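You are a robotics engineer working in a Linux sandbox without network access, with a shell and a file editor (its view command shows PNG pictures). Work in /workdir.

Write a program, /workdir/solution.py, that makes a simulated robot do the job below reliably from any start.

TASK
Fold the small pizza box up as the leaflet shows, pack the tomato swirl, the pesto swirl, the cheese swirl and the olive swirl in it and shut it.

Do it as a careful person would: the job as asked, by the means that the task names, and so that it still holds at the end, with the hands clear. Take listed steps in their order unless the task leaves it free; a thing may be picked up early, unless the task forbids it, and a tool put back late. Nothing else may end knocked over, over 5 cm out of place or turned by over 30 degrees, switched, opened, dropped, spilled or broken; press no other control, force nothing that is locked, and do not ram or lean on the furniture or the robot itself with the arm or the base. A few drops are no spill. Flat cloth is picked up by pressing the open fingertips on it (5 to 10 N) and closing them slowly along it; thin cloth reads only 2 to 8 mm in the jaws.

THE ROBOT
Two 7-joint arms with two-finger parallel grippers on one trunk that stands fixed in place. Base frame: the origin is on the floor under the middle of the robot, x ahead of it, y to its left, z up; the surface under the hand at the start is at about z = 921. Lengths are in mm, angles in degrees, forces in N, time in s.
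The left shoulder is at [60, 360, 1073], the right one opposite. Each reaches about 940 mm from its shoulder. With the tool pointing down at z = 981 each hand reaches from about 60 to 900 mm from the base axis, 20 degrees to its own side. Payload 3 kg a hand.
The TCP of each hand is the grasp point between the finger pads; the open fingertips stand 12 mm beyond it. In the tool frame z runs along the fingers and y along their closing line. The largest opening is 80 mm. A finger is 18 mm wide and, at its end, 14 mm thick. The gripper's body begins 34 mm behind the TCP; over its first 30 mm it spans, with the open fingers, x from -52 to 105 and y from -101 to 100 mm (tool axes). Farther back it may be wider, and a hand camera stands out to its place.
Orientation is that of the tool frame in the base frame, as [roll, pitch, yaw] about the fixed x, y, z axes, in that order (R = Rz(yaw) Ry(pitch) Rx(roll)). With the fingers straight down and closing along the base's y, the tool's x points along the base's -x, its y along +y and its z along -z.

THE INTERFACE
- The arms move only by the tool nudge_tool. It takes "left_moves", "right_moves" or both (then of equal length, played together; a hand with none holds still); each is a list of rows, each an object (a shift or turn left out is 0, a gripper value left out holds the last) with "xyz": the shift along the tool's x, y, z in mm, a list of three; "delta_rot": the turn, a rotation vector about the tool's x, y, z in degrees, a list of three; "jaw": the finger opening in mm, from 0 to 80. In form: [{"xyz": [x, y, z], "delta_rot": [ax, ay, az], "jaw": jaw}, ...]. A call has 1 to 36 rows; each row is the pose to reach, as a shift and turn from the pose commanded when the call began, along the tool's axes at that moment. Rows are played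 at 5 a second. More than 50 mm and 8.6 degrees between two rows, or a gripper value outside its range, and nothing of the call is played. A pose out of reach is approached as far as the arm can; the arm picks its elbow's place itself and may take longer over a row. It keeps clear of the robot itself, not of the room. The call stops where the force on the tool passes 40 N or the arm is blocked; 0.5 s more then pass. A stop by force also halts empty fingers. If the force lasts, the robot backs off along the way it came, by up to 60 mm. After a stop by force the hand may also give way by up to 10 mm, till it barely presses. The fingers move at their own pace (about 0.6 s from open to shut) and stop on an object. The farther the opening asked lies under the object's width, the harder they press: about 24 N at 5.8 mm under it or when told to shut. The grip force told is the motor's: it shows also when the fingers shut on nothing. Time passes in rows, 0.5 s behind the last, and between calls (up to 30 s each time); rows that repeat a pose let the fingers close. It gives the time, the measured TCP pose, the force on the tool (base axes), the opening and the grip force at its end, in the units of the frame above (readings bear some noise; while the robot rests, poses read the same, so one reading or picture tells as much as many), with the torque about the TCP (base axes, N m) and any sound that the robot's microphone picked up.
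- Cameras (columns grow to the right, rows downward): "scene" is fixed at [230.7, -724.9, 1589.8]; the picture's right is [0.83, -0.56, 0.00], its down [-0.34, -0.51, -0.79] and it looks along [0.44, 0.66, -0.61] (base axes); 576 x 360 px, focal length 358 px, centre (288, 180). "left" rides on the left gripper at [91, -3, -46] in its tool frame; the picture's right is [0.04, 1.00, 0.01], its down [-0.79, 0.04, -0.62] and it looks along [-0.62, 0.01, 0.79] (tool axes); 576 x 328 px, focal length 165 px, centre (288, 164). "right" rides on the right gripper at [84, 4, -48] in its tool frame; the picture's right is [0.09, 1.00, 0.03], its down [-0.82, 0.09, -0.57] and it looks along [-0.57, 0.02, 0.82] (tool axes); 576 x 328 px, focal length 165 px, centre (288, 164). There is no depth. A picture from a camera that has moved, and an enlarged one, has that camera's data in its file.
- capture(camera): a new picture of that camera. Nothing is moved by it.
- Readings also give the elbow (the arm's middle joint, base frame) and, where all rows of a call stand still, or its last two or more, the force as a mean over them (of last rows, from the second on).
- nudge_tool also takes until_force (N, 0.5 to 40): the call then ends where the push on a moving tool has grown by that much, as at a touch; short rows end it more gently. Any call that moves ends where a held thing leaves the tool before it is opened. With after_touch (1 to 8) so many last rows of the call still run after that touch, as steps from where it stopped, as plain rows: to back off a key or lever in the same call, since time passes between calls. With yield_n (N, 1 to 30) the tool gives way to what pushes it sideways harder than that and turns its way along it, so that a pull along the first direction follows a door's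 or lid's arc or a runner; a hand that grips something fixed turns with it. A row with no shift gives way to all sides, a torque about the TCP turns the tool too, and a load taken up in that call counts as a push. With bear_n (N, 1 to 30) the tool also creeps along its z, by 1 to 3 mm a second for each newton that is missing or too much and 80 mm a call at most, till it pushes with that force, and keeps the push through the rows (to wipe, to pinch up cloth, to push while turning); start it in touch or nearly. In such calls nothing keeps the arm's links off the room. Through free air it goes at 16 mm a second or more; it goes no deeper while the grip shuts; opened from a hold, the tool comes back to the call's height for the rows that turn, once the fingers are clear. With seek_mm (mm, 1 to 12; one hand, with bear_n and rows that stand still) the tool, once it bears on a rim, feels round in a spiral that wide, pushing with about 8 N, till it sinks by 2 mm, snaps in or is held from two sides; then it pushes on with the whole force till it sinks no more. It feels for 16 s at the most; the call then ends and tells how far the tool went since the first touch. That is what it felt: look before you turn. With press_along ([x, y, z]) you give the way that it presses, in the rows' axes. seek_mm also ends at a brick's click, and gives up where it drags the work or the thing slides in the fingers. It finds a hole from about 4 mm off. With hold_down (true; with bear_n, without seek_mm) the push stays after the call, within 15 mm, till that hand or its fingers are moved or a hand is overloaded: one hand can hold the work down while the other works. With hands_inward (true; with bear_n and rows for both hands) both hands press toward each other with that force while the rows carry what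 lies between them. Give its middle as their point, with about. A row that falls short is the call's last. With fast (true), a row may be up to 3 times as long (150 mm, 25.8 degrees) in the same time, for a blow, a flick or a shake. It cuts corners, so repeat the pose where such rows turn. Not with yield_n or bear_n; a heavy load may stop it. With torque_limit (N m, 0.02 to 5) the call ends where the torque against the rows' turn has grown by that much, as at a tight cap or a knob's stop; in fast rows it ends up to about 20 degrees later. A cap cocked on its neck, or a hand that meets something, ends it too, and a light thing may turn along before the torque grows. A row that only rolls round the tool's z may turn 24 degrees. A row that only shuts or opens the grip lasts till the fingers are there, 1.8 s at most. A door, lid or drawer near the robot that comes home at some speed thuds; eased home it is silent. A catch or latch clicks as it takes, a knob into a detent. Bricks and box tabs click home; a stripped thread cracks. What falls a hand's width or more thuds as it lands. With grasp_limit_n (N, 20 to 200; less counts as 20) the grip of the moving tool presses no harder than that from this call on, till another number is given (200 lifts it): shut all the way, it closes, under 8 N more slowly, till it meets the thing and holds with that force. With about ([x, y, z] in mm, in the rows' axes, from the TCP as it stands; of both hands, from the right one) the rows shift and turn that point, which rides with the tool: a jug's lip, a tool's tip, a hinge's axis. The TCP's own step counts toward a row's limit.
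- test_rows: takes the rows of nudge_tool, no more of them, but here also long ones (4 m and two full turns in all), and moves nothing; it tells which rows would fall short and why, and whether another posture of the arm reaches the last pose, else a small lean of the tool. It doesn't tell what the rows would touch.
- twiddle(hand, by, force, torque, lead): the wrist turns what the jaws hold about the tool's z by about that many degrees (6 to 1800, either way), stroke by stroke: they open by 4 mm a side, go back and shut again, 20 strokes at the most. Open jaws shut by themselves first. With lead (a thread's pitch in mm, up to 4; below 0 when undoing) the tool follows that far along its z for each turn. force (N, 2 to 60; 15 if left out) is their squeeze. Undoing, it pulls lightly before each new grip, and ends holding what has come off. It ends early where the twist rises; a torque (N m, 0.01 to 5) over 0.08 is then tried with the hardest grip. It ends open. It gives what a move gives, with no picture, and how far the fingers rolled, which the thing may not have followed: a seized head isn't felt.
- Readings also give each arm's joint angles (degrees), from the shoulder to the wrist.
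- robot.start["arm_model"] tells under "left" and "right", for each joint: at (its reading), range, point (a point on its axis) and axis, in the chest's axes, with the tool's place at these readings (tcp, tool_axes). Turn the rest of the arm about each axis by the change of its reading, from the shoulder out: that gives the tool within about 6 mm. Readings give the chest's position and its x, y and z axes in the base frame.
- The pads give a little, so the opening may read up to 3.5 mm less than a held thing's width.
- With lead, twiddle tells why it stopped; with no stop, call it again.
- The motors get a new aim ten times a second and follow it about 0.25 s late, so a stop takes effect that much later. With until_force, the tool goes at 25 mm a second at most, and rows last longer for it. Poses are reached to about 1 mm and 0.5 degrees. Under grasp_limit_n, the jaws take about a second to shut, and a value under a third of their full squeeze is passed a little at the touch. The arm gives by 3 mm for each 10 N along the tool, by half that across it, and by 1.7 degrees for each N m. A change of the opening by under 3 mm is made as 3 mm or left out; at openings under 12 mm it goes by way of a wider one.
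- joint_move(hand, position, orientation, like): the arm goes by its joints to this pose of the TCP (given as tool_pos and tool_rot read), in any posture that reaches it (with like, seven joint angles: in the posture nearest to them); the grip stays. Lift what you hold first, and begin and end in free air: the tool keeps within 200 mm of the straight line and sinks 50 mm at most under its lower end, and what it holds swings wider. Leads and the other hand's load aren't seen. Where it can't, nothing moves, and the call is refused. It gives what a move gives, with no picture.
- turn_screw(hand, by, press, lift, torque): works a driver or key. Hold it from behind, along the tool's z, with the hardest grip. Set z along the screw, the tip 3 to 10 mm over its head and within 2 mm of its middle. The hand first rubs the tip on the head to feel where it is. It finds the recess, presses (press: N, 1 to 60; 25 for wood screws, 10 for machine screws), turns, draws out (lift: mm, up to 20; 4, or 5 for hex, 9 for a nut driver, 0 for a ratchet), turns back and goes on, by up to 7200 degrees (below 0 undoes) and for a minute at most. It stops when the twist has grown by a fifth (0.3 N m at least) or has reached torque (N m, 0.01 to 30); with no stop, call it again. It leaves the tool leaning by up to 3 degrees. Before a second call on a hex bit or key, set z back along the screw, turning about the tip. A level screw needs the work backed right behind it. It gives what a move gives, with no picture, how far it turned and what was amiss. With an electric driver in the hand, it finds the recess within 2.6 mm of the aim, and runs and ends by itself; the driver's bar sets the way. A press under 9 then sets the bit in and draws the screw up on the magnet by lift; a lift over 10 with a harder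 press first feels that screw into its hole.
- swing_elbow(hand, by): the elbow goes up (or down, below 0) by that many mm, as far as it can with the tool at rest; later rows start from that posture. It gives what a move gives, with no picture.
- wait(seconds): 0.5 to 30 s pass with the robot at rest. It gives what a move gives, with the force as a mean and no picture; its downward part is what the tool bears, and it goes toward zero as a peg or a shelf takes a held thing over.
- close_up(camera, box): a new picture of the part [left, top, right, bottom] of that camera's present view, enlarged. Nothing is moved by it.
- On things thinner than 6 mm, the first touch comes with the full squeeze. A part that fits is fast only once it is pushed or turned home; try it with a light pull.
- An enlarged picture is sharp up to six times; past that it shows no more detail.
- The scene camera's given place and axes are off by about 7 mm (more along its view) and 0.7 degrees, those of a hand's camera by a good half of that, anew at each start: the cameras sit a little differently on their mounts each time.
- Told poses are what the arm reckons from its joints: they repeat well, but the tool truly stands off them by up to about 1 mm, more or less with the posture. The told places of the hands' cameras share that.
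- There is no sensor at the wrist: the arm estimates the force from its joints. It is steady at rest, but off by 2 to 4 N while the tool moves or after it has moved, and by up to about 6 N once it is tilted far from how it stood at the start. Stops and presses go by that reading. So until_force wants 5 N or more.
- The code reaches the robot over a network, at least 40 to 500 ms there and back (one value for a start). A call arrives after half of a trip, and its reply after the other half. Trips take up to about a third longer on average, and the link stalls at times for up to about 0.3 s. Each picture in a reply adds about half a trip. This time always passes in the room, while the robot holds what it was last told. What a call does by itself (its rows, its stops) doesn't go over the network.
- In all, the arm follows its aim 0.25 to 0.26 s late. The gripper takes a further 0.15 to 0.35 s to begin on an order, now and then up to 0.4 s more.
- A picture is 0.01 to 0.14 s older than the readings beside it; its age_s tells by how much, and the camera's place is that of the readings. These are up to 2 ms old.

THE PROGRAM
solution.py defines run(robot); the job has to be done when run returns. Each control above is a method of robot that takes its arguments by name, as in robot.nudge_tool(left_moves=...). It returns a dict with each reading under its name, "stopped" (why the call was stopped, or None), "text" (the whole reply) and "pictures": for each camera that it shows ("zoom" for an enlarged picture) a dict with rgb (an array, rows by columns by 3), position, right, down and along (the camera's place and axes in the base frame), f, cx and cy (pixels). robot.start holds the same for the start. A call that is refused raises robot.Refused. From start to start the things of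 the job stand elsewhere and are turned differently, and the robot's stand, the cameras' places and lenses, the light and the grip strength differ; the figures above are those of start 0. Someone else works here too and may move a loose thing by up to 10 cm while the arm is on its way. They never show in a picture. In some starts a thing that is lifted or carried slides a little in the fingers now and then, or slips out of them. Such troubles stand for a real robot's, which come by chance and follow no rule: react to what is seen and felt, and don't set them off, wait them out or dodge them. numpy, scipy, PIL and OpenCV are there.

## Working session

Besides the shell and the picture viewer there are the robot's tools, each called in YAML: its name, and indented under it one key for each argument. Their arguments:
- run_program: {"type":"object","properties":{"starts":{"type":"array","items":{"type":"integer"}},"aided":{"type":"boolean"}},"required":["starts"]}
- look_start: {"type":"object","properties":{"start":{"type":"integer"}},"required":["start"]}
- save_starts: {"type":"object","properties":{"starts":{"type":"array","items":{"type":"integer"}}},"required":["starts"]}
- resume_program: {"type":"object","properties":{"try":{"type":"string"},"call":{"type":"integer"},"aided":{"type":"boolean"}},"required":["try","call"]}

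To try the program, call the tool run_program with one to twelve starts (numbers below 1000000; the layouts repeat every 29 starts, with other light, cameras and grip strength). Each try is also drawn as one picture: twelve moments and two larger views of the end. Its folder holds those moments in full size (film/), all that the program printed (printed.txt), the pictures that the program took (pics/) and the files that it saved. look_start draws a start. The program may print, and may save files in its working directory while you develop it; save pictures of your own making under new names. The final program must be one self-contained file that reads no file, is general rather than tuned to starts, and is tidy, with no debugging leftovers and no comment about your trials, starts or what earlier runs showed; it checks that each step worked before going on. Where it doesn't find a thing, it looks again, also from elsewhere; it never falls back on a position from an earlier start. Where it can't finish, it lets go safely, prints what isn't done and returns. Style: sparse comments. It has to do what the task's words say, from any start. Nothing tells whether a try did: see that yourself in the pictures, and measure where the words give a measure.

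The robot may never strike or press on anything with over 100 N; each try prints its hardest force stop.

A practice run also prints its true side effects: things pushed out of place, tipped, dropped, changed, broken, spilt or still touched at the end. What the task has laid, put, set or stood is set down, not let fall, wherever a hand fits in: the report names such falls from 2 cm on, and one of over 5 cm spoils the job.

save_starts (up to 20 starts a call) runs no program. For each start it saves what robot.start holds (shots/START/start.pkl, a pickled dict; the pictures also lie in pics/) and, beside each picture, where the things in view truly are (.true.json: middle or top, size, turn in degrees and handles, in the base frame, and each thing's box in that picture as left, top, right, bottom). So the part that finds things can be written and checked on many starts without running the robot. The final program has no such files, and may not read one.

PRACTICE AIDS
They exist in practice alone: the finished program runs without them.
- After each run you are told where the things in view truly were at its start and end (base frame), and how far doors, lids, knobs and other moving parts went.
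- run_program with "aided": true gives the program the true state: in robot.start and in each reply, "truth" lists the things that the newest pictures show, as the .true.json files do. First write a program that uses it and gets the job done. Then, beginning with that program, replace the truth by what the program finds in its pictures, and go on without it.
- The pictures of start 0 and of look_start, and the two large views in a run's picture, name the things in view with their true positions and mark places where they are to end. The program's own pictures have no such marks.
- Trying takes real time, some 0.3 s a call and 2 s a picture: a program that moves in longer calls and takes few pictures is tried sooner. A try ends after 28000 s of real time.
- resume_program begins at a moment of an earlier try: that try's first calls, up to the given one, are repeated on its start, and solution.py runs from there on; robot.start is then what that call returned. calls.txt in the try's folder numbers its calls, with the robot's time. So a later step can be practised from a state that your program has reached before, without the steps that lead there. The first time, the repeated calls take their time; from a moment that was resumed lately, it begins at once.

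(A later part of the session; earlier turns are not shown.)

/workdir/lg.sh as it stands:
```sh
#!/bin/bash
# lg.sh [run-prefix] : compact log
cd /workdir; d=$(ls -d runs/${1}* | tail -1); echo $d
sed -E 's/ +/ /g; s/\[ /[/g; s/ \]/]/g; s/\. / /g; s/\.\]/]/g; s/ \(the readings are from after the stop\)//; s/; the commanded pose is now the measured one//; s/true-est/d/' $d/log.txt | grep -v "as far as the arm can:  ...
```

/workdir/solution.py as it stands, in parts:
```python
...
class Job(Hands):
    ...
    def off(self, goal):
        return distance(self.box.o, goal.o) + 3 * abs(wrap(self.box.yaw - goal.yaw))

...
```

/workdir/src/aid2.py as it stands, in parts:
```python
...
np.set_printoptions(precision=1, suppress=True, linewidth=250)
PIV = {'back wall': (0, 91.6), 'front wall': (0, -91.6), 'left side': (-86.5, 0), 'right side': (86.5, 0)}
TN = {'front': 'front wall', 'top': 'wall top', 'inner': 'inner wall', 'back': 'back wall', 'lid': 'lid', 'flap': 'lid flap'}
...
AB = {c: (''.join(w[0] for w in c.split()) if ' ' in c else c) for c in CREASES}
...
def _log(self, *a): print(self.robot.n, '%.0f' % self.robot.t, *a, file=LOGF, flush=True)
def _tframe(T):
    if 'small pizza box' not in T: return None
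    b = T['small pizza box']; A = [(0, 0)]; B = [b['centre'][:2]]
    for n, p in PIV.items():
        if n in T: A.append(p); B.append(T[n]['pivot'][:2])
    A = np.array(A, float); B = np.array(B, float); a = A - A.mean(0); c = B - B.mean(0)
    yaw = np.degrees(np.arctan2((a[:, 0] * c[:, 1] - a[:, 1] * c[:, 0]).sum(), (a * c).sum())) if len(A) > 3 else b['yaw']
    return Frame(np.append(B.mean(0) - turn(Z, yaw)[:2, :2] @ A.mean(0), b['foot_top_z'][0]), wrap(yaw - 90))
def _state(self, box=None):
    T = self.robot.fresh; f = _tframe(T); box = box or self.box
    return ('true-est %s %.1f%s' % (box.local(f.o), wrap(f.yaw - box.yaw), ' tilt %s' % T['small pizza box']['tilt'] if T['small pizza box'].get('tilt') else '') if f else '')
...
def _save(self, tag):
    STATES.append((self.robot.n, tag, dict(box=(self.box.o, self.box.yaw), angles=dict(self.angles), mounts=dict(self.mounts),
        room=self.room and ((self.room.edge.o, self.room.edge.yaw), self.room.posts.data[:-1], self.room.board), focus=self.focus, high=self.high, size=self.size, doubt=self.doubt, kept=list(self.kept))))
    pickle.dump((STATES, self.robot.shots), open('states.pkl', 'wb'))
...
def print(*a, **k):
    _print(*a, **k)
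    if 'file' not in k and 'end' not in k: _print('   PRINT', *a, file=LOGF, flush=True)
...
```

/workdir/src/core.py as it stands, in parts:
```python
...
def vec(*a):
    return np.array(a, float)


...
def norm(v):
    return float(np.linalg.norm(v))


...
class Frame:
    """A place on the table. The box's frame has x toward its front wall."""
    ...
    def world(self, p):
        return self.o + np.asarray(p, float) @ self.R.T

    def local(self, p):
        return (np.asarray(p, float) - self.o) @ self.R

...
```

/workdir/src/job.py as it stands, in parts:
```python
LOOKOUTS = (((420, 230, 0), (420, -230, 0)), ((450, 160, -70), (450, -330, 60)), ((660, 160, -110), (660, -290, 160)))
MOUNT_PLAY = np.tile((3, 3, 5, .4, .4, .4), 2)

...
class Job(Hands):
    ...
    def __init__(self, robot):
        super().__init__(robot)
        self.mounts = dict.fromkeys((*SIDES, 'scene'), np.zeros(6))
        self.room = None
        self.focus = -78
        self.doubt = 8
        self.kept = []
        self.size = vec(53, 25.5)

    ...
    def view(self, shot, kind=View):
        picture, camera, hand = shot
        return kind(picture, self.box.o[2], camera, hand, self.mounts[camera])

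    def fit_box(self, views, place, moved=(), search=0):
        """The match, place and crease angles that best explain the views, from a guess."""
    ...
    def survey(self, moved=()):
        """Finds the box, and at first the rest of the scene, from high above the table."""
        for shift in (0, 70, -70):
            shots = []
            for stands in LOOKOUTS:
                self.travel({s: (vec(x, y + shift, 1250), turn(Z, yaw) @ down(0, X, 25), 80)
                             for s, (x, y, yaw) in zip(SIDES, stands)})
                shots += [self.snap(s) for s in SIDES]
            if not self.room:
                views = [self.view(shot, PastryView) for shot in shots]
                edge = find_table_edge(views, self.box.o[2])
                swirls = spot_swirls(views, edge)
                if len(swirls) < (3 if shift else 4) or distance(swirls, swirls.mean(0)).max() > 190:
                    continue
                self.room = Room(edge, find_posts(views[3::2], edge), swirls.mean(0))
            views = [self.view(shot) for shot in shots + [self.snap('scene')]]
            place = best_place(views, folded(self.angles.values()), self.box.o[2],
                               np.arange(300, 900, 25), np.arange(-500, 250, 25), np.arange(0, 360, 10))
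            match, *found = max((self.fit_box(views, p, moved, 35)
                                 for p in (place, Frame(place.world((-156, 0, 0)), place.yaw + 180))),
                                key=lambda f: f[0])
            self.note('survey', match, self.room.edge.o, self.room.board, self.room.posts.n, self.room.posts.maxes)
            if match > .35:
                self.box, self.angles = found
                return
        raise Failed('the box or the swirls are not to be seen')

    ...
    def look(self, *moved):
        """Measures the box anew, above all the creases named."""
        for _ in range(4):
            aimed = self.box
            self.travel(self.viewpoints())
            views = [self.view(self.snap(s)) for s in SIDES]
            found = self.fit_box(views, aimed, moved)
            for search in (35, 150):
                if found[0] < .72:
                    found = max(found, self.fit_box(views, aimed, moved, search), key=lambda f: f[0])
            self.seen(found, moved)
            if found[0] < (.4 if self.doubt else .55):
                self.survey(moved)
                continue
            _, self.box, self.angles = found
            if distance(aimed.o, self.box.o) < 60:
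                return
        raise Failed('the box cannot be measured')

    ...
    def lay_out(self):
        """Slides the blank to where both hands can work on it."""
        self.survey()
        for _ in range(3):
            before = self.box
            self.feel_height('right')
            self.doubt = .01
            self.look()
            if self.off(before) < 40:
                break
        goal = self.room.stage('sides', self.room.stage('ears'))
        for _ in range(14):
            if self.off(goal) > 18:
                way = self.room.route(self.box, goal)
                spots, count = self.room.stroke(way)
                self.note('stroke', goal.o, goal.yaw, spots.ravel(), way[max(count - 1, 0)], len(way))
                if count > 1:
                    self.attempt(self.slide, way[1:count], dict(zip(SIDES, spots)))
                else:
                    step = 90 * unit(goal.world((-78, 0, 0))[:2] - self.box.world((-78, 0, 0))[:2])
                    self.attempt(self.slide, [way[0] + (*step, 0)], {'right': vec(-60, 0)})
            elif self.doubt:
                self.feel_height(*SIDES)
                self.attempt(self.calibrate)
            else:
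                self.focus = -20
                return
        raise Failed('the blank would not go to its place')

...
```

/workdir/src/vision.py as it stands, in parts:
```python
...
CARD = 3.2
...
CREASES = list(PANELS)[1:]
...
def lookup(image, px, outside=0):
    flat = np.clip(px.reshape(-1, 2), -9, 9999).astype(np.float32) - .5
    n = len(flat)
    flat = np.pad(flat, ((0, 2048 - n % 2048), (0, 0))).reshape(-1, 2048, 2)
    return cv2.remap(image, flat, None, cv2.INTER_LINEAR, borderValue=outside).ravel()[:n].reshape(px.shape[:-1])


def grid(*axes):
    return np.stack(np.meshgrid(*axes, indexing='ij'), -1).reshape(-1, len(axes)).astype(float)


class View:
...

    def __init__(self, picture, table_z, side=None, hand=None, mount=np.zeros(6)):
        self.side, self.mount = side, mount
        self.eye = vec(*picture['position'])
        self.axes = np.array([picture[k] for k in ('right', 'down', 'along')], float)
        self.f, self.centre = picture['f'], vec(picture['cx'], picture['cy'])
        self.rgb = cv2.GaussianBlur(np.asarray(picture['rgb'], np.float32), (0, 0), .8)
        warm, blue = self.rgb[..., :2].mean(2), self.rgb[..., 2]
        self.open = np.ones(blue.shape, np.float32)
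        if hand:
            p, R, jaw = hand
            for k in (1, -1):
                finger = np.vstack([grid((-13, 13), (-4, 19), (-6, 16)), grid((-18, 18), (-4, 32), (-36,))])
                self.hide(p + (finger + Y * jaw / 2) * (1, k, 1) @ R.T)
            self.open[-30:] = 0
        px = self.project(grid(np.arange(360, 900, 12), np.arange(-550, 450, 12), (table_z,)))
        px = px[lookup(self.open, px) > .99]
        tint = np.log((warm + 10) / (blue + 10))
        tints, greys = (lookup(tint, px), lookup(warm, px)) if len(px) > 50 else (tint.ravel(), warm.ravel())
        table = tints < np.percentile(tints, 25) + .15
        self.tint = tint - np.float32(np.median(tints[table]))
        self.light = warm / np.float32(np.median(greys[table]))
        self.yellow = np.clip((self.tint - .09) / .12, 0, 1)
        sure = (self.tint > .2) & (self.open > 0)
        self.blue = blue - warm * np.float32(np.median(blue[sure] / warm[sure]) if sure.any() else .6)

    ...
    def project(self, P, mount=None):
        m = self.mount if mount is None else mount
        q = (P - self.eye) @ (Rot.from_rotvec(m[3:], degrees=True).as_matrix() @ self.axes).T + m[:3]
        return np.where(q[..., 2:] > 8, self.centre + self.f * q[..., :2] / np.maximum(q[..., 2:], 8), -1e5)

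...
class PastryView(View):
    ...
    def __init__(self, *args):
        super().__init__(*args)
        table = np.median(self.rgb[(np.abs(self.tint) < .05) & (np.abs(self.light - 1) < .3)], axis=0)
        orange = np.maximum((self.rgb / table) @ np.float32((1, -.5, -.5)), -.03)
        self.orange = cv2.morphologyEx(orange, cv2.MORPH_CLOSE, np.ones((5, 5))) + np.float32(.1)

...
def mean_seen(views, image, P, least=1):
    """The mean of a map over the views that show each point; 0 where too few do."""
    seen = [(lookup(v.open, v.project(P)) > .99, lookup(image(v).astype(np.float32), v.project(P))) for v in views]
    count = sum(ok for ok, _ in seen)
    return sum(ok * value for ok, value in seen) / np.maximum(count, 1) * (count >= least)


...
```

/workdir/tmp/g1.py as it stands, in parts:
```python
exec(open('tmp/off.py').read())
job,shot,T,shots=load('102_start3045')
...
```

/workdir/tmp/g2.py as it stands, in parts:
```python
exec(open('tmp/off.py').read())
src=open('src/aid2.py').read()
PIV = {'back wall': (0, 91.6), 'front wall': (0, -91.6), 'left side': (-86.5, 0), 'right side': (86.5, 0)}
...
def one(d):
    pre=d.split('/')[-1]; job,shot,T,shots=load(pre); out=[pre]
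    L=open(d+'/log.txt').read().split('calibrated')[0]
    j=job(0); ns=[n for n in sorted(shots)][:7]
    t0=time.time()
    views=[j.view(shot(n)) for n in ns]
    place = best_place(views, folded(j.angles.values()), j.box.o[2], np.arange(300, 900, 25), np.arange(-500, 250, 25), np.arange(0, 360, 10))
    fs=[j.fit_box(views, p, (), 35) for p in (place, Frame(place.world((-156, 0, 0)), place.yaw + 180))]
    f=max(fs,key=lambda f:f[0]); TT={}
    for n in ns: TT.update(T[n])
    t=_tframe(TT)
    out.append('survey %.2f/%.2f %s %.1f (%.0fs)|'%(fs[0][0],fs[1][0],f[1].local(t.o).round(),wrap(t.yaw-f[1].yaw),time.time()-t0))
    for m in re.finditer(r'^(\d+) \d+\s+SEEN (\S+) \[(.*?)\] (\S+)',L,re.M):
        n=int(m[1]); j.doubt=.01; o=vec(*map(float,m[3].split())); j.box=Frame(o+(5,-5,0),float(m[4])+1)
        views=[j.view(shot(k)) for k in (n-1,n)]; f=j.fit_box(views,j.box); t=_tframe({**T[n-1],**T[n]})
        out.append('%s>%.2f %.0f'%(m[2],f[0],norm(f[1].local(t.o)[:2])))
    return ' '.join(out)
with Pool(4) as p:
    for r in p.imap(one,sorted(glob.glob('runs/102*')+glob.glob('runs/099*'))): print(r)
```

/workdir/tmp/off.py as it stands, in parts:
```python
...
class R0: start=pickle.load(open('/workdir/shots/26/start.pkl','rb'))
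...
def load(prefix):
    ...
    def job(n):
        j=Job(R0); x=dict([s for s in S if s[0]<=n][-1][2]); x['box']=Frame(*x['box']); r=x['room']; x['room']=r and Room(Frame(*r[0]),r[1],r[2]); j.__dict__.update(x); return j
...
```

View /workdir/tmp/v.png

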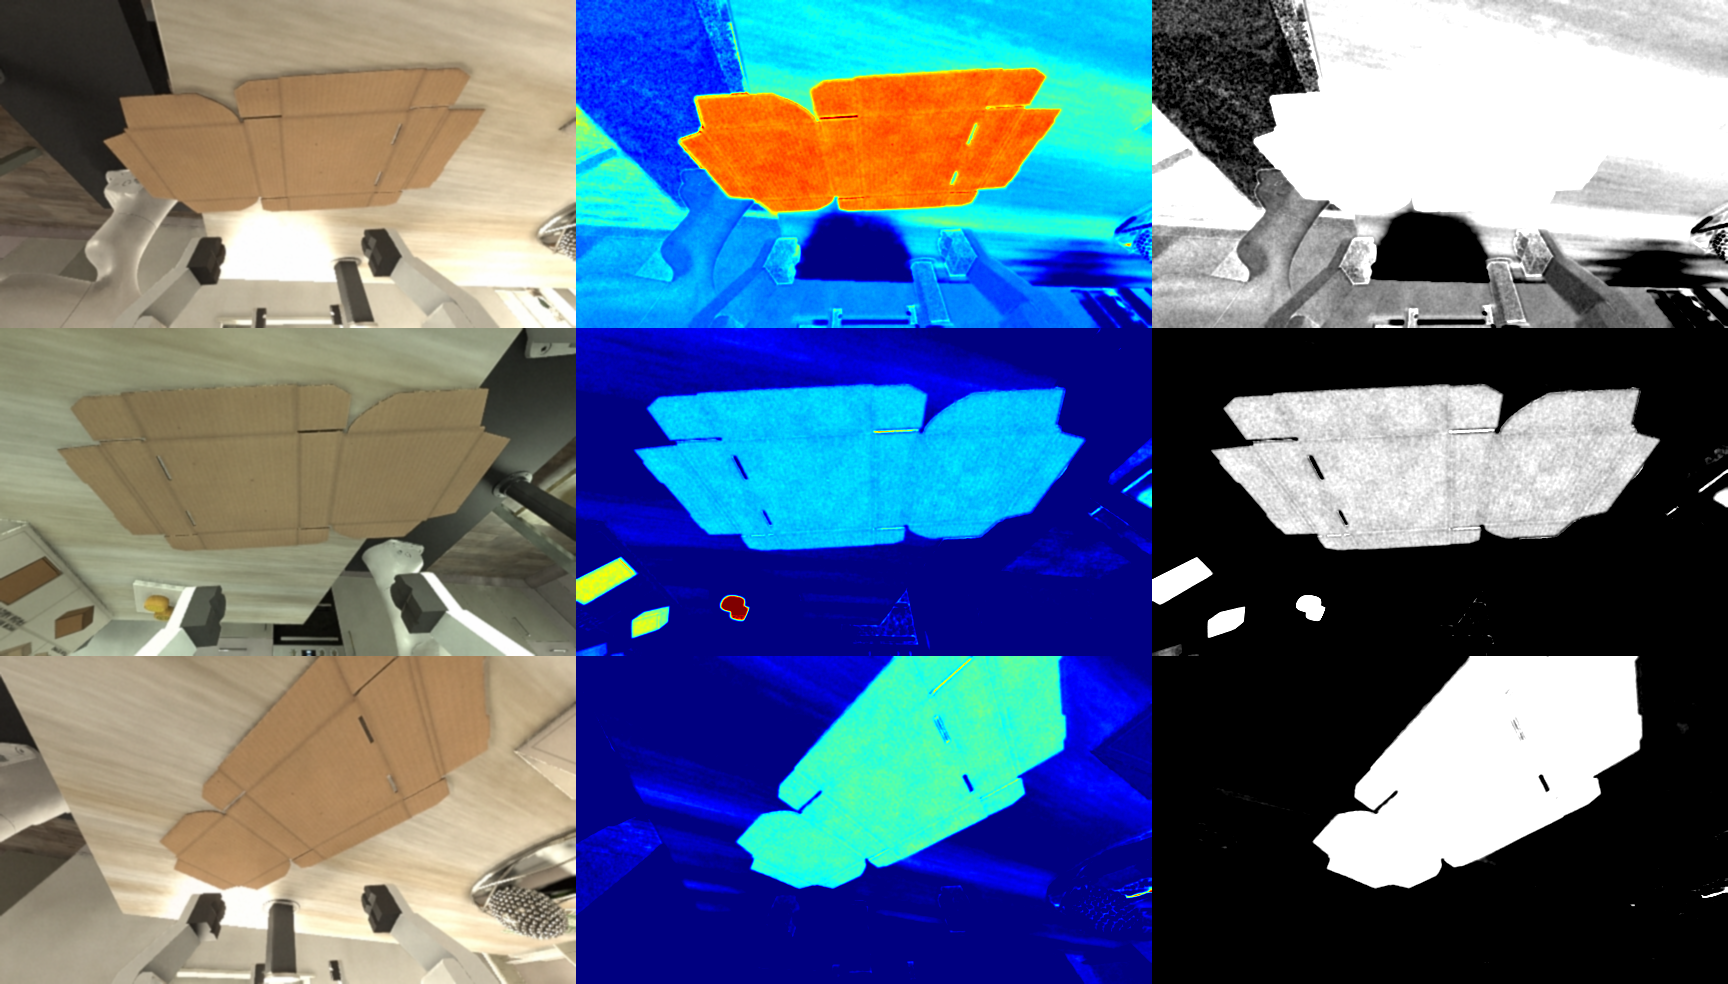

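```bash
cd /workdir && python3 - <<'E'
p='/workdir/src/vision.py'; s=open(p).read()
s=s.replace("        px = px[lookup(self.open, px) > .99]\n","        px = px[(lookup(self.open, px) > .99) & (lookup(self.rgb.max(2), px) < 245)]\n")
open(p,'w').write(s)
E
cat > tmp/g3.py <<'E'
exec(open('tmp/off.py').read())
src=open('src/aid2.py').read()
PIV = {'back wall': (0, 91.6), 'front wall': (0, -91.6), 'left side': (-86.5, 0), 'right side': (86.5, 0)}
exec(src[src.index('def _tframe'):src.index('def _state')])
from multiprocessing import Pool
def one(d):
  try:
    pre=d.split('/')[-1]; job,shot,T,shots=load(pre); out=[pre]
    L=open(d+'/log.txt').read().split('==== pack')[0]
    R={'left':[],'right':[]}
    for m in list(re.finditer(r'^(\d+) \d+\s+SEEN (\S+) \[(.*?)\] (\S+)',L,re.M)):
        n=int(m[1]); j=job(n); o=vec(*map(float,m[3].split())); j.box=Frame(o,float(m[4]))
        for k in (n-1,n):
            v=j.view(shot(k))
            px=v.project(j.box.world(grid(np.arange(-300,-150,10),np.arange(-70,71,10),(3,)))); ok=lookup(v.open,px)>.99
            c=np.median(lookup(v.tint,px)[ok])
            px=v.project(j.box.world(grid(np.arange(-100,260,10),(-190,-170,170,190),(0,)))); ok=lookup(v.open,px)>.99
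            R[v.side].append((c,np.percentile(lookup(v.tint,px)[ok],30)))
    for s in R:
        a=np.array(R[s]); out.append('%s card %.2f %.2f %.2f table %.2f %.2f %.2f'%(s,*np.percentile(a[:,0],(0,50,100)),*np.percentile(a[:,1],(0,50,100))))
    return ' | '.join(out)
  except Exception as e: return d+repr(e)
with Pool(4) as p:
    for r in p.imap(one,sorted(glob.glob('runs/102*')+glob.glob('runs/099*')+glob.glob('runs/09[0-4]*'))): print(r)
E
OMP_NUM_THREADS=1 OPENBLAS_NUM_THREADS=1 python3 tmp/g3.py 2>&1 | cut -c1-170
```

```text
runs/090_start2912FileNotFoundError(2, 'No such file or directory')
runs/091_start2912FileNotFoundError(2, 'No such file or directory')
092_start2912 | left card 0.27 0.28 0.29 table 0.01 0.02 0.02 | right card 0.28 0.28 0.29 table -0.01 0.00 0.01
093_start2932 | left card 0.31 0.33 0.35 table -0.02 -0.00 0.01 | right card 0.27 0.29 0.29 table -0.01 0.00 0.00
093_start2933 | left card 0.32 0.34 0.35 table -0.05 -0.02 -0.00 | right card 0.31 0.33 0.34 table -0.02 0.02 0.02
093_start2935 | left card 0.21 0.21 0.22 table -0.02 -0.01 -0.01 | right card 0.19 0.19 0.19 table -0.01 -0.01 -0.01
093_start2938 | left card 0.33 0.34 0.35 table -0.03 -0.01 -0.00 | right card 0.33 0.34 0.35 table -0.01 -0.01 -0.00
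093_start2940 | left card 0.30 0.32 0.32 table -0.02 0.00 0.03 | right card 0.29 0.30 0.31 table -0.01 -0.00 0.00
093_start2945 | left card 0.35 0.38 0.41 table -0.05 -0.00 0.01 | right card 0.31 0.32 0.33 table -0.02 -0.00 0.02
093_start2946 | left card 0.22 0.23 0.23 table -0.04 0.02 0.03 | right card 0.25 0.25 0.27 table -0.02 0.00 0.02
093_start2947 | left card 0.26 0.27 0.29 table -0.04 0.02 0.03 | right card 0.28 0.29 0.30 table -0.03 0.01 0.02
093_start2948 | left card 0.30 0.30 0.31 table -0.04 -0.00 0.01 | right card 0.32 0.33 0.34 table -0.03 0.02 0.02
093_start2949 | left card 0.26 0.27 0.28 table -0.01 0.00 0.01 | right card 0.28 0.29 0.29 table -0.00 0.00 0.01
093_start2951 | left card 0.36 0.36 0.37 table -0.01 0.00 0.01 | right card 0.35 0.36 0.36 table -0.01 -0.01 0.01
runs/093_start2955IndexError('too many indices for array: array is 1-dimensional, but 2 were indexed')
runs/094_start2951FileNotFoundError(2, 'No such file or directory')
099_start3019 | left card 0.35 0.36 0.38 table -0.10 -0.01 0.02 | right card 0.32 0.33 0.35 table -0.01 0.00 0.03
099_start3021 | left card 0.32 0.34 0.35 table -0.02 -0.01 0.00 | right card 0.32 0.33 0.35 table -0.02 -0.00 0.04
099_start3022 | left card 0.27 0.28 0.29 table -0.02 0.00 0.02 | right card 0.28 0.28 0.30 table -0.02 -0.00 0.05
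099_start3023 | left card 0.30 0.31 0.32 table -0.02 0.01 0.02 | right card 0.31 0.31 0.33 table -0.01 0.00 0.01
099_start3025 | left card 0.27 0.29 0.31 table -0.03 -0.01 0.00 | right card 0.31 0.33 0.34 table -0.02 0.02 0.03
099_start3028 | left card 0.25 0.26 0.29 table -0.01 0.01 0.03 | right card 0.22 0.22 0.24 table -0.02 0.01 0.02
099_start3030 | left card 0.36 0.38 0.41 table -0.05 0.01 0.03 | right card 0.35 0.36 0.37 table -0.02 0.01 0.01
099_start3034 | left card 0.27 0.27 0.28 table -0.03 0.01 0.03 | right card 0.27 0.27 0.28 table -0.02 0.00 0.01
099_start3035 | left card 0.29 0.30 0.31 table -0.03 -0.00 0.01 | right card 0.25 0.26 0.27 table -0.03 0.01 0.03
099_start3036 | left card 0.30 0.32 0.34 table -0.02 -0.00 0.02 | right card 0.26 0.26 0.27 table -0.01 0.00 0.01
099_start3040 | left card 0.32 0.34 0.35 table -0.05 0.01 0.03 | right card 0.32 0.33 0.34 table -0.01 0.01 0.02
099_start3042 | left card 0.33 0.34 0.35 table -0.02 0.00 0.02 | right card 0.36 0.37 0.39 table -0.02 0.00 0.05
102_start3045 | left card 0.25 0.25 0.25 table -0.03 -0.02 -0.01 | right card 0.20 0.20 0.20 table -0.01 0.00 0.01
102_start3046 | left card 0.26 0.27 0.29 table -0.02 0.01 0.02 | right card 0.26 0.27 0.28 table -0.02 -0.00 0.01
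102_start3047 | left card 0.31 0.32 0.34 table -0.02 0.01 0.03 | right card 0.26 0.27 0.29 table -0.01 0.00 0.04
102_start3049 | left card 0.32 0.33 0.35 table -0.04 -0.02 -0.00 | right card 0.33 0.34 0.35 table -0.02 0.01 0.03
102_start3053 | left card 0.25 0.26 0.26 table -0.03 -0.01 0.02 | right card 0.23 0.24 0.24 table -0.01 -0.00 0.00
102_start3055 | left card 0.30 0.32 0.34 table -0.04 0.01 0.03 | right card 0.25 0.26 0.28 table -0.01 -0.00 0.01
102_start3056 | left card 0.25 0.27 0.29 table -0.02 0.00 0.02 | right card 0.26 0.28 0.29 table -0.00 0.01 0.02
102_start3058 | left card 0.33 0.34 0.35 table -0.03 -0.00 0.02 | right card 0.33 0.34 0.35 table -0.07 -0.01 -0.00
102_start3060 | left card 0.33 0.34 0.36 table -0.03 -0.02 0.00 | right card 0.31 0.32 0.33 table -0.02 -0.01 0.00
102_start3061 | left card 0.35 0.42 0.43 table -0.06 0.01 0.02 | right card 0.36 0.37 0.39 table -0.01 -0.00 0.02
102_start3062 | left card 0.23 0.25 0.26 table -0.08 0.00 0.03 | right card 0.32 0.32 0.34 table -0.02 0.01 0.02
102_start3067 | left card 0.39 0.42 0.43 table -0.11 -0.01 0.02 | right card 0.33 0.34 0.36 table -0.01 0.00 0.01
```

```bash
cd /workdir && python3 - <<'E'
p='/workdir/src/vision.py'; s=open(p).read()
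s=s.replace("def __init__(self, picture, table_z, side=None, hand=None, mount=np.zeros(6)):","def __init__(self, picture, side, hand, table_z, mount, gain):")
s=s.replace("self.tint = tint - np.float32(np.median(tints[table]))","self.tint = np.float32(gain * (tint - np.median(tints[table])))")
open(p,'w').write(s)
p='/workdir/src/job.py'; s=open(p).read()
s=s.replace("""        picture, camera, hand = shot
        return kind(picture, self.box.o[2], camera, hand, self.mounts[camera])
""","""        return kind(*shot, self.box.o[2], self.mounts[shot[1]], self.gains[shot[1]])
""")
s=s.replace("""        self.room = None
        self.focus""","""        self.gains = dict.fromkeys(self.mounts, 1)
        self.room = None
        self.focus""")
s=s.replace("""                self.box, self.angles = found
                return
""","""                self.box, self.angles = found
                return views
""")
s=s.replace("""        self.survey()
        for _ in range(3):""","""        views = self.survey()
        floor = self.box.world(grid(range(-70, 71, 10), range(-70, 71, 10), (CARD,)))
        for camera in self.gains:
            tint = np.median(mean_seen([v for v in views if v.side == camera], lambda v: v.tint, floor))
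            self.gains[camera] = CARD_TINT / tint if tint > .1 else 1
        for _ in range(3):""")
s=s.replace("MOUNT_PLAY = ","CARD_TINT = .3\nMOUNT_PLAY = ",1)
s=s.replace("if found[0] < (.4 if self.doubt else .55):","if found[0] < .55:")
open(p,'w').write(s)
p='/workdir/src/aid2.py'; s=open(p).read()
s=s.replace("mounts=dict(self.mounts),","mounts=dict(self.mounts), gains=dict(self.gains),")
open(p,'w').write(s)
E
cat > tmp/g4.py <<'E'
exec(open('tmp/off.py').read())
src=open('src/aid2.py').read()
exec(src[src.index('PIV ='):src.index('LOGF =')])
exec(src[src.index('def _tframe'):src.index('def _state')])
from multiprocessing import Pool
def one(d):
    pre=d.split('/')[-1]; job,shot,T,shots=load(pre); out=[pre]
    L=open(d+'/log.txt').read().split('==== pack')[0]
    M=list(re.finditer(r'^(\d+) \d+\s+SEEN (\S+) \[(.*?)\] (\S+)',L,re.M))
    j=job(0); ns=sorted(shots)[:7]; views=[j.view(shot(n)) for n in ns]; TT={}
    for n in ns: TT.update(T[n])
    floor=_tframe(TT).world(grid(range(-70, 71, 10), range(-70, 71, 10), (CARD,)))
    G={c:.3/np.median(mean_seen([v for v in views if v.side == c], lambda v: v.tint, floor)) for c in j.gains}
    out.append(str({c:round(float(g),2) for c,g in G.items()}))
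    for gains in (dict.fromkeys(G,1),G):
        R=[]
        for m in M[7::2]:
            n=int(m[1]); j=job(n); j.gains=gains
            if j.doubt: continue
            views=[j.view(shot(k)) for k in (n-1,n)]; TT={**T[n-1],**T[n]}; t=_tframe(TT)
            mv=[c for c in CREASES if '*'+AB[c]+' ' in L[m.end():].split('\n')[0]]
            if len(mv)>3: mv=[]
            f=j.fit_box(views,j.box,mv)
            R.append((f[0],norm(f[1].local(t.o)[:2]),max([0]+[abs(f[2][c]-TT[TN[c]]['now']) for c in mv if TN[c] in TT])))
        R=np.array(R); out.append('m %.2f/%.2f d %.1f/%.1f a %.1f/%.1f'%(R[:,0].mean(),R[:,0].min(),R[:,1].mean(),R[:,1].max(),R[:,2].mean(),R[:,2].max()))
    return ' | '.join(out)
with Pool(4) as p:
    for r in p.imap(one,['runs/093_start2935','runs/093_start2946','runs/099_start3028','runs/102_start3053','runs/102_start3062','runs/102_start3061','runs/102_start3067','runs/099_start3030','runs/099_start3022','runs/102_start3046','runs/102_start3049','runs/099_start3042']): print(r)
E
OMP_NUM_THREADS=1 OPENBLAS_NUM_THREADS=1 python3 tmp/g4.py 2>&1 | cut -c1-200
```

```text
multiprocessing.pool.RemoteTraceback: 
"""
Traceback (most recent call last):
  File "/workdir/tmp/g4.py", line 25, in one
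    R=np.array(R); out.append('m %.2f/%.2f d %.1f/%.1f a %.1f/%.1f'%(R[:,0].mean(),R[:,0].min(),R[:,1].mean(),R[:,1].max(),R[:,2].mean(),R[:,2].max()))
                                                                     ~^^^^^
IndexError: too many indices for array: array is 1-dimensional, but 2 were indexed
"""

The above exception was the direct cause of the following exception:

Traceback (most recent call last):
  File "/workdir/tmp/g4.py", line 28, in <module>
    for r in p.imap(one,['runs/093_start2935','runs/093_start2946','runs/099_start3028','runs/102_start3053','runs/102_start3062','runs/102_start3061','runs/102_start3067','runs/099_start3030','runs/0
             ~~~~~~^^^^^^^^^^^^^^^^^^^^^^^^^^^^^^^^^^^^^^^^^^^^^^^^^^^^^^^^^^^^^^^^^^^^^^^^^^^^^^^^^^^^^^^^^^^^^^^^^^^^^^^^^^^^^^^^^^^^^^^^^^^^^^^^^^^^^^^^^^^^^^^^^^^^^^^^^^^^^^^^^^^^^^^^^^^^^^^^^^^^^
IndexError: too many indices for array: array is 1-dimensional, but 2 were indexed
```

```bash
cd /workdir && for r in 102_start3053 102_start3056 102_start3058 102_start3067; do ./lg.sh $r 150 | sed -n '1p;/==== pack/,/==== shut/p' | grep -vE "swirls|SEEN|hover|elbow"; done
```

```text
runs/102_start3053
328 750 ==== pack
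328 750 >> carry left
345 780 last [97.6 100 100 98.7] | l [-72.8 335.4 49.6] F [0 -2 0] j67.0
347 ! stopped in row 2 (left hand): the held thing left the tool
349 786 grip 52.5 0.6 | l [-72.2 335.2 20.5] F [0 -0 -0] j52.5
352 792 load [-2 0.5 2.4] [84.2] 0.7 52.5 | l [31.9 -32.1 78.1] F [1 -1 -0] j52.5
355 795 set 1.0 | l [32.7 -31.9 11.7] F [1 -0 -1] j52.5 | d [-0.3 0.2 -0.5] 0.5 front 89 top 90 inner 89 back 2 lid -2 ls 90 lbe 100 lw 96 rs 89 rfe 9
384 833 last [100 100 100 100] | l [-181.2 244.3 50.3] F [-1 -0 1] j68.1
386 ! stopped in row 2 (left hand): the held thing left the tool
388 839 grip 54.0 0.1 | l [-180.9 244.3 19.9] F [0 -0 2] j54.0
391 845 load [1.1 -1.2 -1.9] [34] 0.2 53.6 | l [-32.8 -32.4 77.6] F [-0 1 0] j53.6
 PRINT A move failed: the swirl has left the fingers
394 852 set 1.0 | l [-180.7 243.8 21.4] F [0 -0 3] j54.4 | d [-0.3 0.3 -0.5] 0.6 back 2 lid -2 flap 70 ls 90 lbe 100 lw 96 rs 89 rfe 90 rbe 96 rw 96
423 889 last [96.6 100 100 98.7] | l [-182.6 244.3 49.3] F [1 -1 0] j68.1
426 894 grip 52.2 1.1 | l [-181.5 244.3 19] F [0 -0 1] j52.2
429 901 load [2.2 -0.6 -1.7] [73.1] 1.2 52.2 | l [-32.2 -31.9 77.3] F [-1 -0 -1] j52.2
432 903 set 1.0 | l [-32.7 -32.7 11.2] F [-1 0 0] j52.2 | d [-0 1.2 -0.5] 0.6 front 89 top 90 inner 89 back 2 lid -2 ls 90 lbe 100 rs 89 rfe 90 rbe 96
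445 922 last [100 100 100 96.1] | l [-239.6 337.2 51.6] F [-0 1 -0] j68.1
447 ! stopped in row 2 (left hand): the held thing left the tool
449 929 grip 53.3 0.3 | l [-240 338.4 20.7] F [1 -1 0] j53.3
452 935 load [-1.3 0.6 2.8] [96.3] 0.5 53.3 | l [31.9 32.4 77.5] F [-1 0 -1] j53.3
455 938 set 1.0 | l [32.1 32.3 11.8] F [-0 -0 1] j53.3 | d [0.3 0.9 -0.5] 0.6 front 89 top 90 inner 89 back 2 lid -2 ls 90 lbe 100 lw 96 rs 89 rfe 90
468 956 last [100 100 100 98.7] | l [-165.4 387.5 48.5] F [1 -0 0] j68.1
470 ! stopped in row 2 (left hand): the held thing left the tool
472 963 grip 53.3 0.4 | l [-164.6 387.3 19] F [0 -0 0] j53.3
475 969 load [-1.6 -0 1.6] [90.4] 0.4 53.3 | l [-31.5 32.7 77.4] F [-1 0 0] j53.3
478 972 set 1.0 | l [-31.9 32.4 11.3] F [-0 0 0] j53.3 | d [0.6 1.4 -0.5] 0.7 front 89 top 90 inner 89 back 2 lid -2 ls 90 lbe 100 rs 89 rfe 90 rbe 96
483 980 ==== shut
runs/102_start3056
343 828 ==== pack
343 828 >> carry left
360 861 last [100 100 100 98.6] | l [-39.3 275.4 50] F [1 0 2] j63.8
362 ! stopped in row 2 (left hand): the held thing left the tool
364 868 grip 50.0 1.1 | l [-39 275.1 20.4] F [-0 1 2] j50.0
367 875 load [-1.4 -0.2 3.6] [98] 0.1 50.0 | l [32.3 -31.5 78.4] F [-0 1 0] j50.0
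370 878 set 1.0 | l [32.2 -32.2 10.9] F [1 1 2] j50.0 | d [0 -0.8 -1] -0.3 front 89 top 87 inner 92 back 3 ls 89 lbe 98 rs 89 rfe 90 rbe 96
383 897 last [100 100 100 100] | l [-117 294 51] F [0 -0 2] j64.0
385 ! stopped in row 2 (left hand): the held thing left the tool
387 904 grip 49.0 1.0 | l [-116.6 293.4 20.9] F [1 1 3] j49.0
390 910 load [3.6 -0.9 -3.4] [58.3] 0.7 49.0 | l [-32.4 -31.6 77.6] F [-0 2 1] j49.0
393 914 set 1.0 | l [-32.2 -32.3 11.2] F [-0 1 4] j49.2 | d [-0.6 -1 -1] -0.2 front 89 top 87 inner 92 back 3 ls 89 lbe 98 rs 89 rfe 90 rbe 96 rw 94
406 934 last [100 100 100 98.6] | l [26.7 323.3 50.9] F [-1 0 2] j64.0
408 ! stopped in row 2 (left hand): the held thing left the tool
410 941 grip 50.0 0.7 | l [26.6 323.1 21.3] F [0 2 3] j50.0
413 947 load [0 0 0] [0] 0.1 50.0 | l [32.3 32.1 78] F [1 2 1] j50.0
 PRINT A move failed: the swirl has left the fingers
416 954 set 1.0 | l [27.3 322.7 22.7] F [-1 2 6] j50.5 | d [-0.6 -1 -1] -0.2 front 89 top 87 inner 92 ls 89 lbe 98 lw 95 rs 89
429 974 last [100 100 100 100] | l [28 322.9 49.9] F [0 0 3] j64.0
432 980 grip 50.0 0.6 | l [27.9 323.1 19.9] F [1 1 3] j50.0
435 986 load [-2 0.2 2] [100] 0.5 50.0 | l [31.7 32.1 78.1] F [1 2 0] j50.0
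438 989 set 1.0 | l [32.2 31.7 17] F [0 1 2] j50.0 | d [-1.1 -0.8 -1] -0.4 front 89 top 87 inner 92 back 3 ls 89 lbe 98 rs 89 rfe 90 rbe 96
451 1009 last [100 100 100 100] | l [-33.3 395.6 50.1] F [1 2 2] j64.0
454 1015 grip 50.2 1.1 | l [-32.8 396.1 20.7] F [0 0 2] j50.2
457 1021 load [-1.8 -0.1 2.7] [90] 0.5 50.0 | l [-32.2 32.5 77.5] F [1 2 1] j50.0
460 1024 set 1.0 | l [-31.8 32.3 14.3] F [-0 1 2] j50.0 | d [-1.2 -0.3 -1] -0.2 front 89 top 87 inner 92 back 3 ls 89 lbe 98 rs 89 rfe 90 rbe 96
465 1033 ==== shut
runs/102_start3058
355 927 ==== pack
364 944 last [100 100 100 98.6] | l [-167.7 271.8 49.2] F [0 1 -1] j64.0
367 951 grip 50.4 0.7 | l [-167.9 272.1 19] F [0 1 -0] j50.4
370 958 load [-2.5 -0.2 3.1] [88.7] 0.8 50.0 | l [31.4 -32.2 77.5] F [-0 -1 -1] j50.0
373 961 set 1.0 | l [31.9 -32.1 10.5] F [-0 -1 -1] j50.0 | d [0 -0.1 -0.1] 0.5 front 89 top 90 inner 89 back 3 ls 91 lbe 95 rs 89 rfe 90 rbe 96
386 984 last [100 100 100 96] | l [-257.1 278.4 48.9] F [-0 1 1] j65.1
388 ! stopped in row 2 (left hand): the held thing left the tool
390 992 grip 50.0 1.2 | l [-256.6 278.5 19.1] F [-1 -0 -0] j50.0
393 999 load [2.7 -0.5 -1.6] [32.1] 0.3 50.0 | l [-31.3 -31.9 78] F [0 1 -0] j50.0
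 PRINT A move failed: the swirl has left the fingers
396 1007 set 1.0 | l [-256.6 278.2 19.4] F [-1 -1 -0] j50.0 | d [-0 -0.1 -0.1] 0.5 back 3 flap 68 ls 91 lbe 95 lw 95 rs 89 rfe 90
409 1030 last [100 100 100 0] | l [-257.1 278 49.8] F [-0 0 0] j65.1
421 1050 last [100 100 100 98.6] | l [-206.3 317.7 48.5] F [-0 -1 -1] j65.1
424 1058 grip 49.3 0.5 | l [-207.2 317.9 18.7] F [-1 0 0] j49.3
427 1064 load [2.1 -0.8 -1.6] [36] 1.2 49.3 | l [-31.3 -31.5 78.3] F [-1 -0 -1] j49.3
430 1068 set 1.0 | l [-31.4 -32 11.3] F [-1 -1 0] j49.3 | d [-0.9 0 -0.1] 0.3 front 89 top 90 inner 89 back 3 ls 91 lbe 95 rs 89 rfe 90 rbe 96
443 1090 last [100 100 100 100] | l [-168.7 381.2 48.8] F [-0 -0 0] j65.1
445 ! stopped in row 2 (left hand): the held thing left the tool
447 1099 grip 51.1 0.1 | l [-169.1 380.7 18.7] F [0 0 -0] j51.1
450 1106 load [-1.7 0 3] [100] 0.6 51.1 | l [31.6 31.6 77.5] F [-1 -0 -1] j51.1
453 1109 set 1.0 | l [31.8 31.7 10.6] F [0 -0 0] j51.1 | d [-0.5 0.1 -0.1] 0.4 front 89 top 90 inner 89 back 3 ls 91 lbe 95 rs 89 rfe 90 rbe 96
466 1132 last [100 100 100 100] | l [-290.6 342.2 49.4] F [-0 -0 0] j65.1
469 1139 grip 51.1 0.0 | l [-290.7 342.4 19.3] F [-1 -0 -1] j51.1
472 1145 load [-0.9 -0.3 1.7] [88.5] 0.4 51.1 | l [-31.9 31.5 77.3] F [-0 -1 -1] j51.1
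475 1149 set 1.0 | l [-32.6 31.8 11.1] F [-1 0 0] j51.1 | d [-0.8 0.4 -0.1] 0.3 front 89 top 90 inner 89 back 3 ls 91 lbe 95 rs 89 rfe 90 rbe 96
480 1159 ==== shut
runs/102_start3067
345 813 ==== pack
345 813 >> carry left
363 847 last [100 100 100 100] | l [-133.5 288 49.4] F [2 -1 1] j59.8
365 ! stopped in row 2 (left hand): the held thing left the tool
367 854 grip 46.0 0.8 | l [-133.2 287.7 19.2] F [1 -0 -0] j46.0
370 860 load [-0 0.2 -1] [3.8] 0.1 45.8 | l [31.6 -32.4 78.3] F [1 1 -1] j45.8
 PRINT A move failed: the swirl has left the fingers
373 868 set 1.0 | l [-133 287.8 19.3] F [1 1 0] j45.8 | d [-0.3 0.1 -0.6] -0.2 back 3 flap 69 ls 89 lbe 97 lw 95 rfe 90
390 891 last [100 100 100 0] | l [-62 148 38] F [1 1 0] j59.8
402 906 last [100 100 100 100] | l [14.4 166.1 37.5] F [1 1 -0] j60.7
404 ! stopped in row 2 (left hand): the held thing left the tool
406 913 grip 46.0 0.4 | l [14.5 166.2 7.2] F [1 0 1] j46.0
409 919 load [-1.4 0 1.9] [98.1] 0.9 46.0 | l [32.2 -31.9 77.8] F [1 2 -2] j46.0
412 922 set 1.0 | l [32 -32.2 10.8] F [1 1 0] j46.0 | d [-0.9 -0.3 -0.6] -0.0 front 89 top 90 inner 89 back 3 ls 89 lbe 97 rs 89 rfe 90 rbe 93
425 942 last [100 100 100 100] | l [-215.6 236 49.4] F [1 0 0] j59.8
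427 ! stopped in row 2 (left hand): the held thing left the tool
429 949 grip 45.1 0.8 | l [-215.5 236.4 19.1] F [-0 1 2] j45.1
432 955 load [2.5 -0.8 -2] [61.2] 1.6 45.1 | l [-32.8 -32.2 79.1] F [0 1 -1] j45.1
435 958 set 1.0 | l [-31.9 -32.1 11.9] F [1 1 0] j45.1 | d [-0.8 -0.5 -0.6] 0.1 front 89 top 90 inner 89 back 3 ls 89 lbe 97 rs 89 rfe 90 rbe 93
448 976 last [100 100 100 98.7] | l [-179.5 339.3 49.8] F [1 2 0] j60.1
450 ! stopped in row 2 (left hand): the held thing left the tool
452 983 grip 45.1 0.5 | l [-179.7 339.8 19.7] F [0 1 0] j45.1
455 990 load [-2.5 -0.1 2.8] [100] 0.9 45.1 | l [31.3 32 78.4] F [1 0 -0] j45.1
458 993 set 1.0 | l [31.9 32.2 11.5] F [1 0 1] j45.1 | d [-1.2 0.1 -0.6] -0.0 front 89 top 90 inner 89 back 3 ls 89 lbe 97 rs 89 rfe 90 rbe 93
471 1013 last [100 100 100 100] | l [-267.1 295.8 51] F [2 0 1] j60.1
474 1019 grip 44.0 1.2 | l [-267.5 295.7 20.8] F [0 1 1] j44.0
477 1025 load [-1.7 0.2 3.5] [93.8] 1.5 44.0 | l [-31.8 31.8 78.8] F [1 2 0] j44.0
480 1028 set 1.0 | l [-31.9 31.8 12] F [1 -0 0] j44.0 | d [-1.4 0.1 -0.6] -0.1 front 89 top 90 inner 89 back 3 ls 89 lbe 97 rs 89 rfe 90 rbe 93
485 1037 ==== shut
```

```bash
cd /workdir && cat > tmp/g5.py <<'E'
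exec(open('tmp/off.py').read())
ims=[]
for pre,ns in (('102_start3053',[391]),('102_start3056',[413]),('102_start3058',[393,409,427]),('102_start3067',[370,390,402,432])):
    job,shot,T,shots=load(pre)
    for n in ns:
        im=shot(n)[0]['rgb'].copy(); cv2.putText(im,f'{pre[-4:]} {n}',(5,20),0,.7,(255,0,0),2); ims.append(im)
    for name in [k for k in set().union(*T.values()) if 'swirl' in k]:
        prev=None; out=[]
        for n in sorted(T):
            if name in T[n]:
                c=vec(*T[n][name]['centre'])
                if prev is None or norm(c-prev)>4: out.append(f'{n}:{c.round()}'); prev=c
        print(pre,name,*out)
Image.fromarray(np.vstack([np.hstack(ims[i:i+3]) for i in (0,3,6)])).save('tmp/v.png')
E
python3 tmp/g5.py | sed -E 's/ +/ /g; s/\.//g'; sed -i "s/\['runs\/093_start2935','runs\/093_start2946',/[/" tmp/g4.py;  OMP_NUM_THREADS=1 OPENBLAS_NUM_THREADS=1 python3 tmp/g4.py 2>&1 | cut -c1-200
```

```text
102_start3053 cheese swirl 2:[641 376 958] 452:[ 697 -29 1015] 455:[697 -28 949] 494:[ 668 -113 949] 501:[559 -27 952] 507:[ 667 -115 949] 528:[ 668 -119 949]
102_start3053 olive swirl 2:[730 375 958] 475:[ 643 7 1017] 478:[642 7 951] 494:[616 -73 949] 501:[507 13 954] 507:[615 -75 949]
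102_start3053 pesto swirl 2:[778 280 958] 352:[ 660 -83 1017] 355:[662 -82 950] 494:[ 630 -163 949] 501:[520 -77 952] 507:[ 628 -165 949] 528:[ 629 -169 949]
102_start3053 tomato swirl 2:[637 266 958] 429:[ 607 -46 1016] 432:[606 -47 950] 494:[ 576 -124 949] 501:[467 -37 954] 507:[ 575 -126 949]
102_start3056 cheese swirl 2:[846 320 943] 457:[ 651 13 1001] 460:[651 13 937] 476:[615 -76 934] 483:[506 11 940] 489:[614 -75 934]
102_start3056 olive swirl 2:[720 280 943] 390:[ 616 -40 1000] 393:[616 -40 934] 476:[ 575 -125 934] 483:[466 -39 940] 489:[ 575 -125 934]
102_start3056 pesto swirl 2:[858 227 943] 435:[ 705 -21 1002] 438:[705 -21 941] 441:[703 -22 934] 476:[ 664 -115 934] 483:[555 -29 937] 489:[ 664 -114 934]
102_start3056 tomato swirl 2:[776 222 943] 367:[ 670 -75 1001] 370:[670 -75 934] 476:[ 626 -165 934] 483:[517 -79 937] 489:[ 626 -164 934]
102_start3058 cheese swirl 2:[686 290 939] 450:[ 615 -106 998] 453:[ 614 -106 932] 491:[ 634 -149 931] 498:[530 -56 935] 504:[ 633 -149 931] 525:[ 636 -152 931]
102_start3058 olive swirl 2:[554 269 939] 393:[ 525 -113 998] 396:[553 268 940] 409:[617 267 939] 427:[ 525 -113 999] 430:[ 525 -114 932] 491:[ 545 -153 931] 498:[441 -59 938] 504:[ 544 -153 931]
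102_start3058 pesto swirl 2:[616 206 939] 370:[ 573 -155 998] 373:[ 574 -154 931] 491:[ 592 -195 931] 498:[ 488 -102 934] 504:[ 591 -195 931]
102_start3058 tomato swirl 2:[569 339 939] 472:[566 -65 997] 475:[566 -65 931] 491:[ 587 -106 931] 498:[483 -12 938] 504:[ 586 -106 931]
102_start3067 cheese swirl 2:[577 215 938] 477:[ 534 -136 996] 480:[ 534 -136 929] 496:[ 543 -156 929] 503:[449 -52 936] 509:[ 541 -155 929] 530:[ 544 -158 929]
102_start3067 olive swirl 2:[566 137 938] 432:[ 485 -177 998] 435:[ 485 -177 931] 496:[ 495 -198 929] 503:[401 -94 936] 509:[ 494 -197 929]
102_start3067 pesto swirl 2:[669 178 938] 455:[ 576 -183 997] 458:[ 576 -184 930] 496:[ 586 -203 929] 503:[ 493 -100 933] 509:[ 585 -202 929] 530:[ 588 -206 929]
102_start3067 tomato swirl 2:[658 110 938] 370:[600 -36 926] 390:[663 -81 926] 409:[ 526 -225 997] 412:[ 526 -226 930] 496:[ 537 -245 929] 503:[ 443 -142 933] 509:[ 536 -245 929] 530:[ 539 -248 929]
099_start3028 | {'left': 1.24, 'right': 1.3, 'scene': 1.08} | m 0.90/0.83 d 0.9/1.4 a 1.8/5.1 | m 0.91/0.84 d 0.9/1.4 a 1.8/5.3
102_start3053 | {'left': 1.18, 'right': 1.35, 'scene': 1.25} | m 0.92/0.86 d 1.5/2.6 a 0.9/1.8 | m 0.93/0.87 d 1.5/2.5 a 0.9/1.8
102_start3062 | {'left': 1.28, 'right': 0.96, 'scene': 1.02} | m 0.93/0.88 d 1.2/1.8 a 1.4/3.6 | m 0.94/0.89 d 1.2/1.8 a 1.4/3.6
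102_start3061 | {'left': 0.82, 'right': 0.85, 'scene': 0.9} | m 0.85/0.75 d 1.2/2.7 a 1.6/5.8 | m 0.86/0.77 d 1.2/2.5 a 1.6/5.7
102_start3067 | {'left': 0.76, 'right': 0.9, 'scene': 0.78} | m 0.89/0.83 d 0.7/1.2 a 1.7/5.7 | m 0.89/0.84 d 0.6/1.2 a 1.8/6.2
099_start3030 | {'left': 0.84, 'right': 0.85, 'scene': 1.0} | m 0.88/0.82 d 1.0/1.8 a 2.2/7.1 | m 0.89/0.85 d 1.0/1.8 a 2.2/7.1
099_start3022 | {'left': 1.15, 'right': 1.08, 'scene': 1.15} | m 0.88/0.79 d 0.7/1.2 a 0.9/2.1 | m 0.88/0.79 d 0.7/1.2 a 0.9/2.3
102_start3046 | {'left': 1.14, 'right': 1.1, 'scene': 1.24} | m 0.89/0.81 d 1.4/2.3 a 1.9/6.5 | m 0.89/0.80 d 1.4/2.3 a 1.9/6.5
102_start3049 | {'left': 1.0, 'right': 0.95, 'scene': -8.26} | m 0.85/0.76 d 1.2/2.4 a 3.1/11.2 | m 0.85/0.75 d 1.2/2.4 a 3.2/10.9
099_start3042 | {'left': 0.92, 'right': 0.83, 'scene': 0.97} | m 0.89/0.80 d 1.0/1.4 a 2.0/8.9 | m 0.89/0.80 d 1.0/1.3 a 2.0/8.8
```

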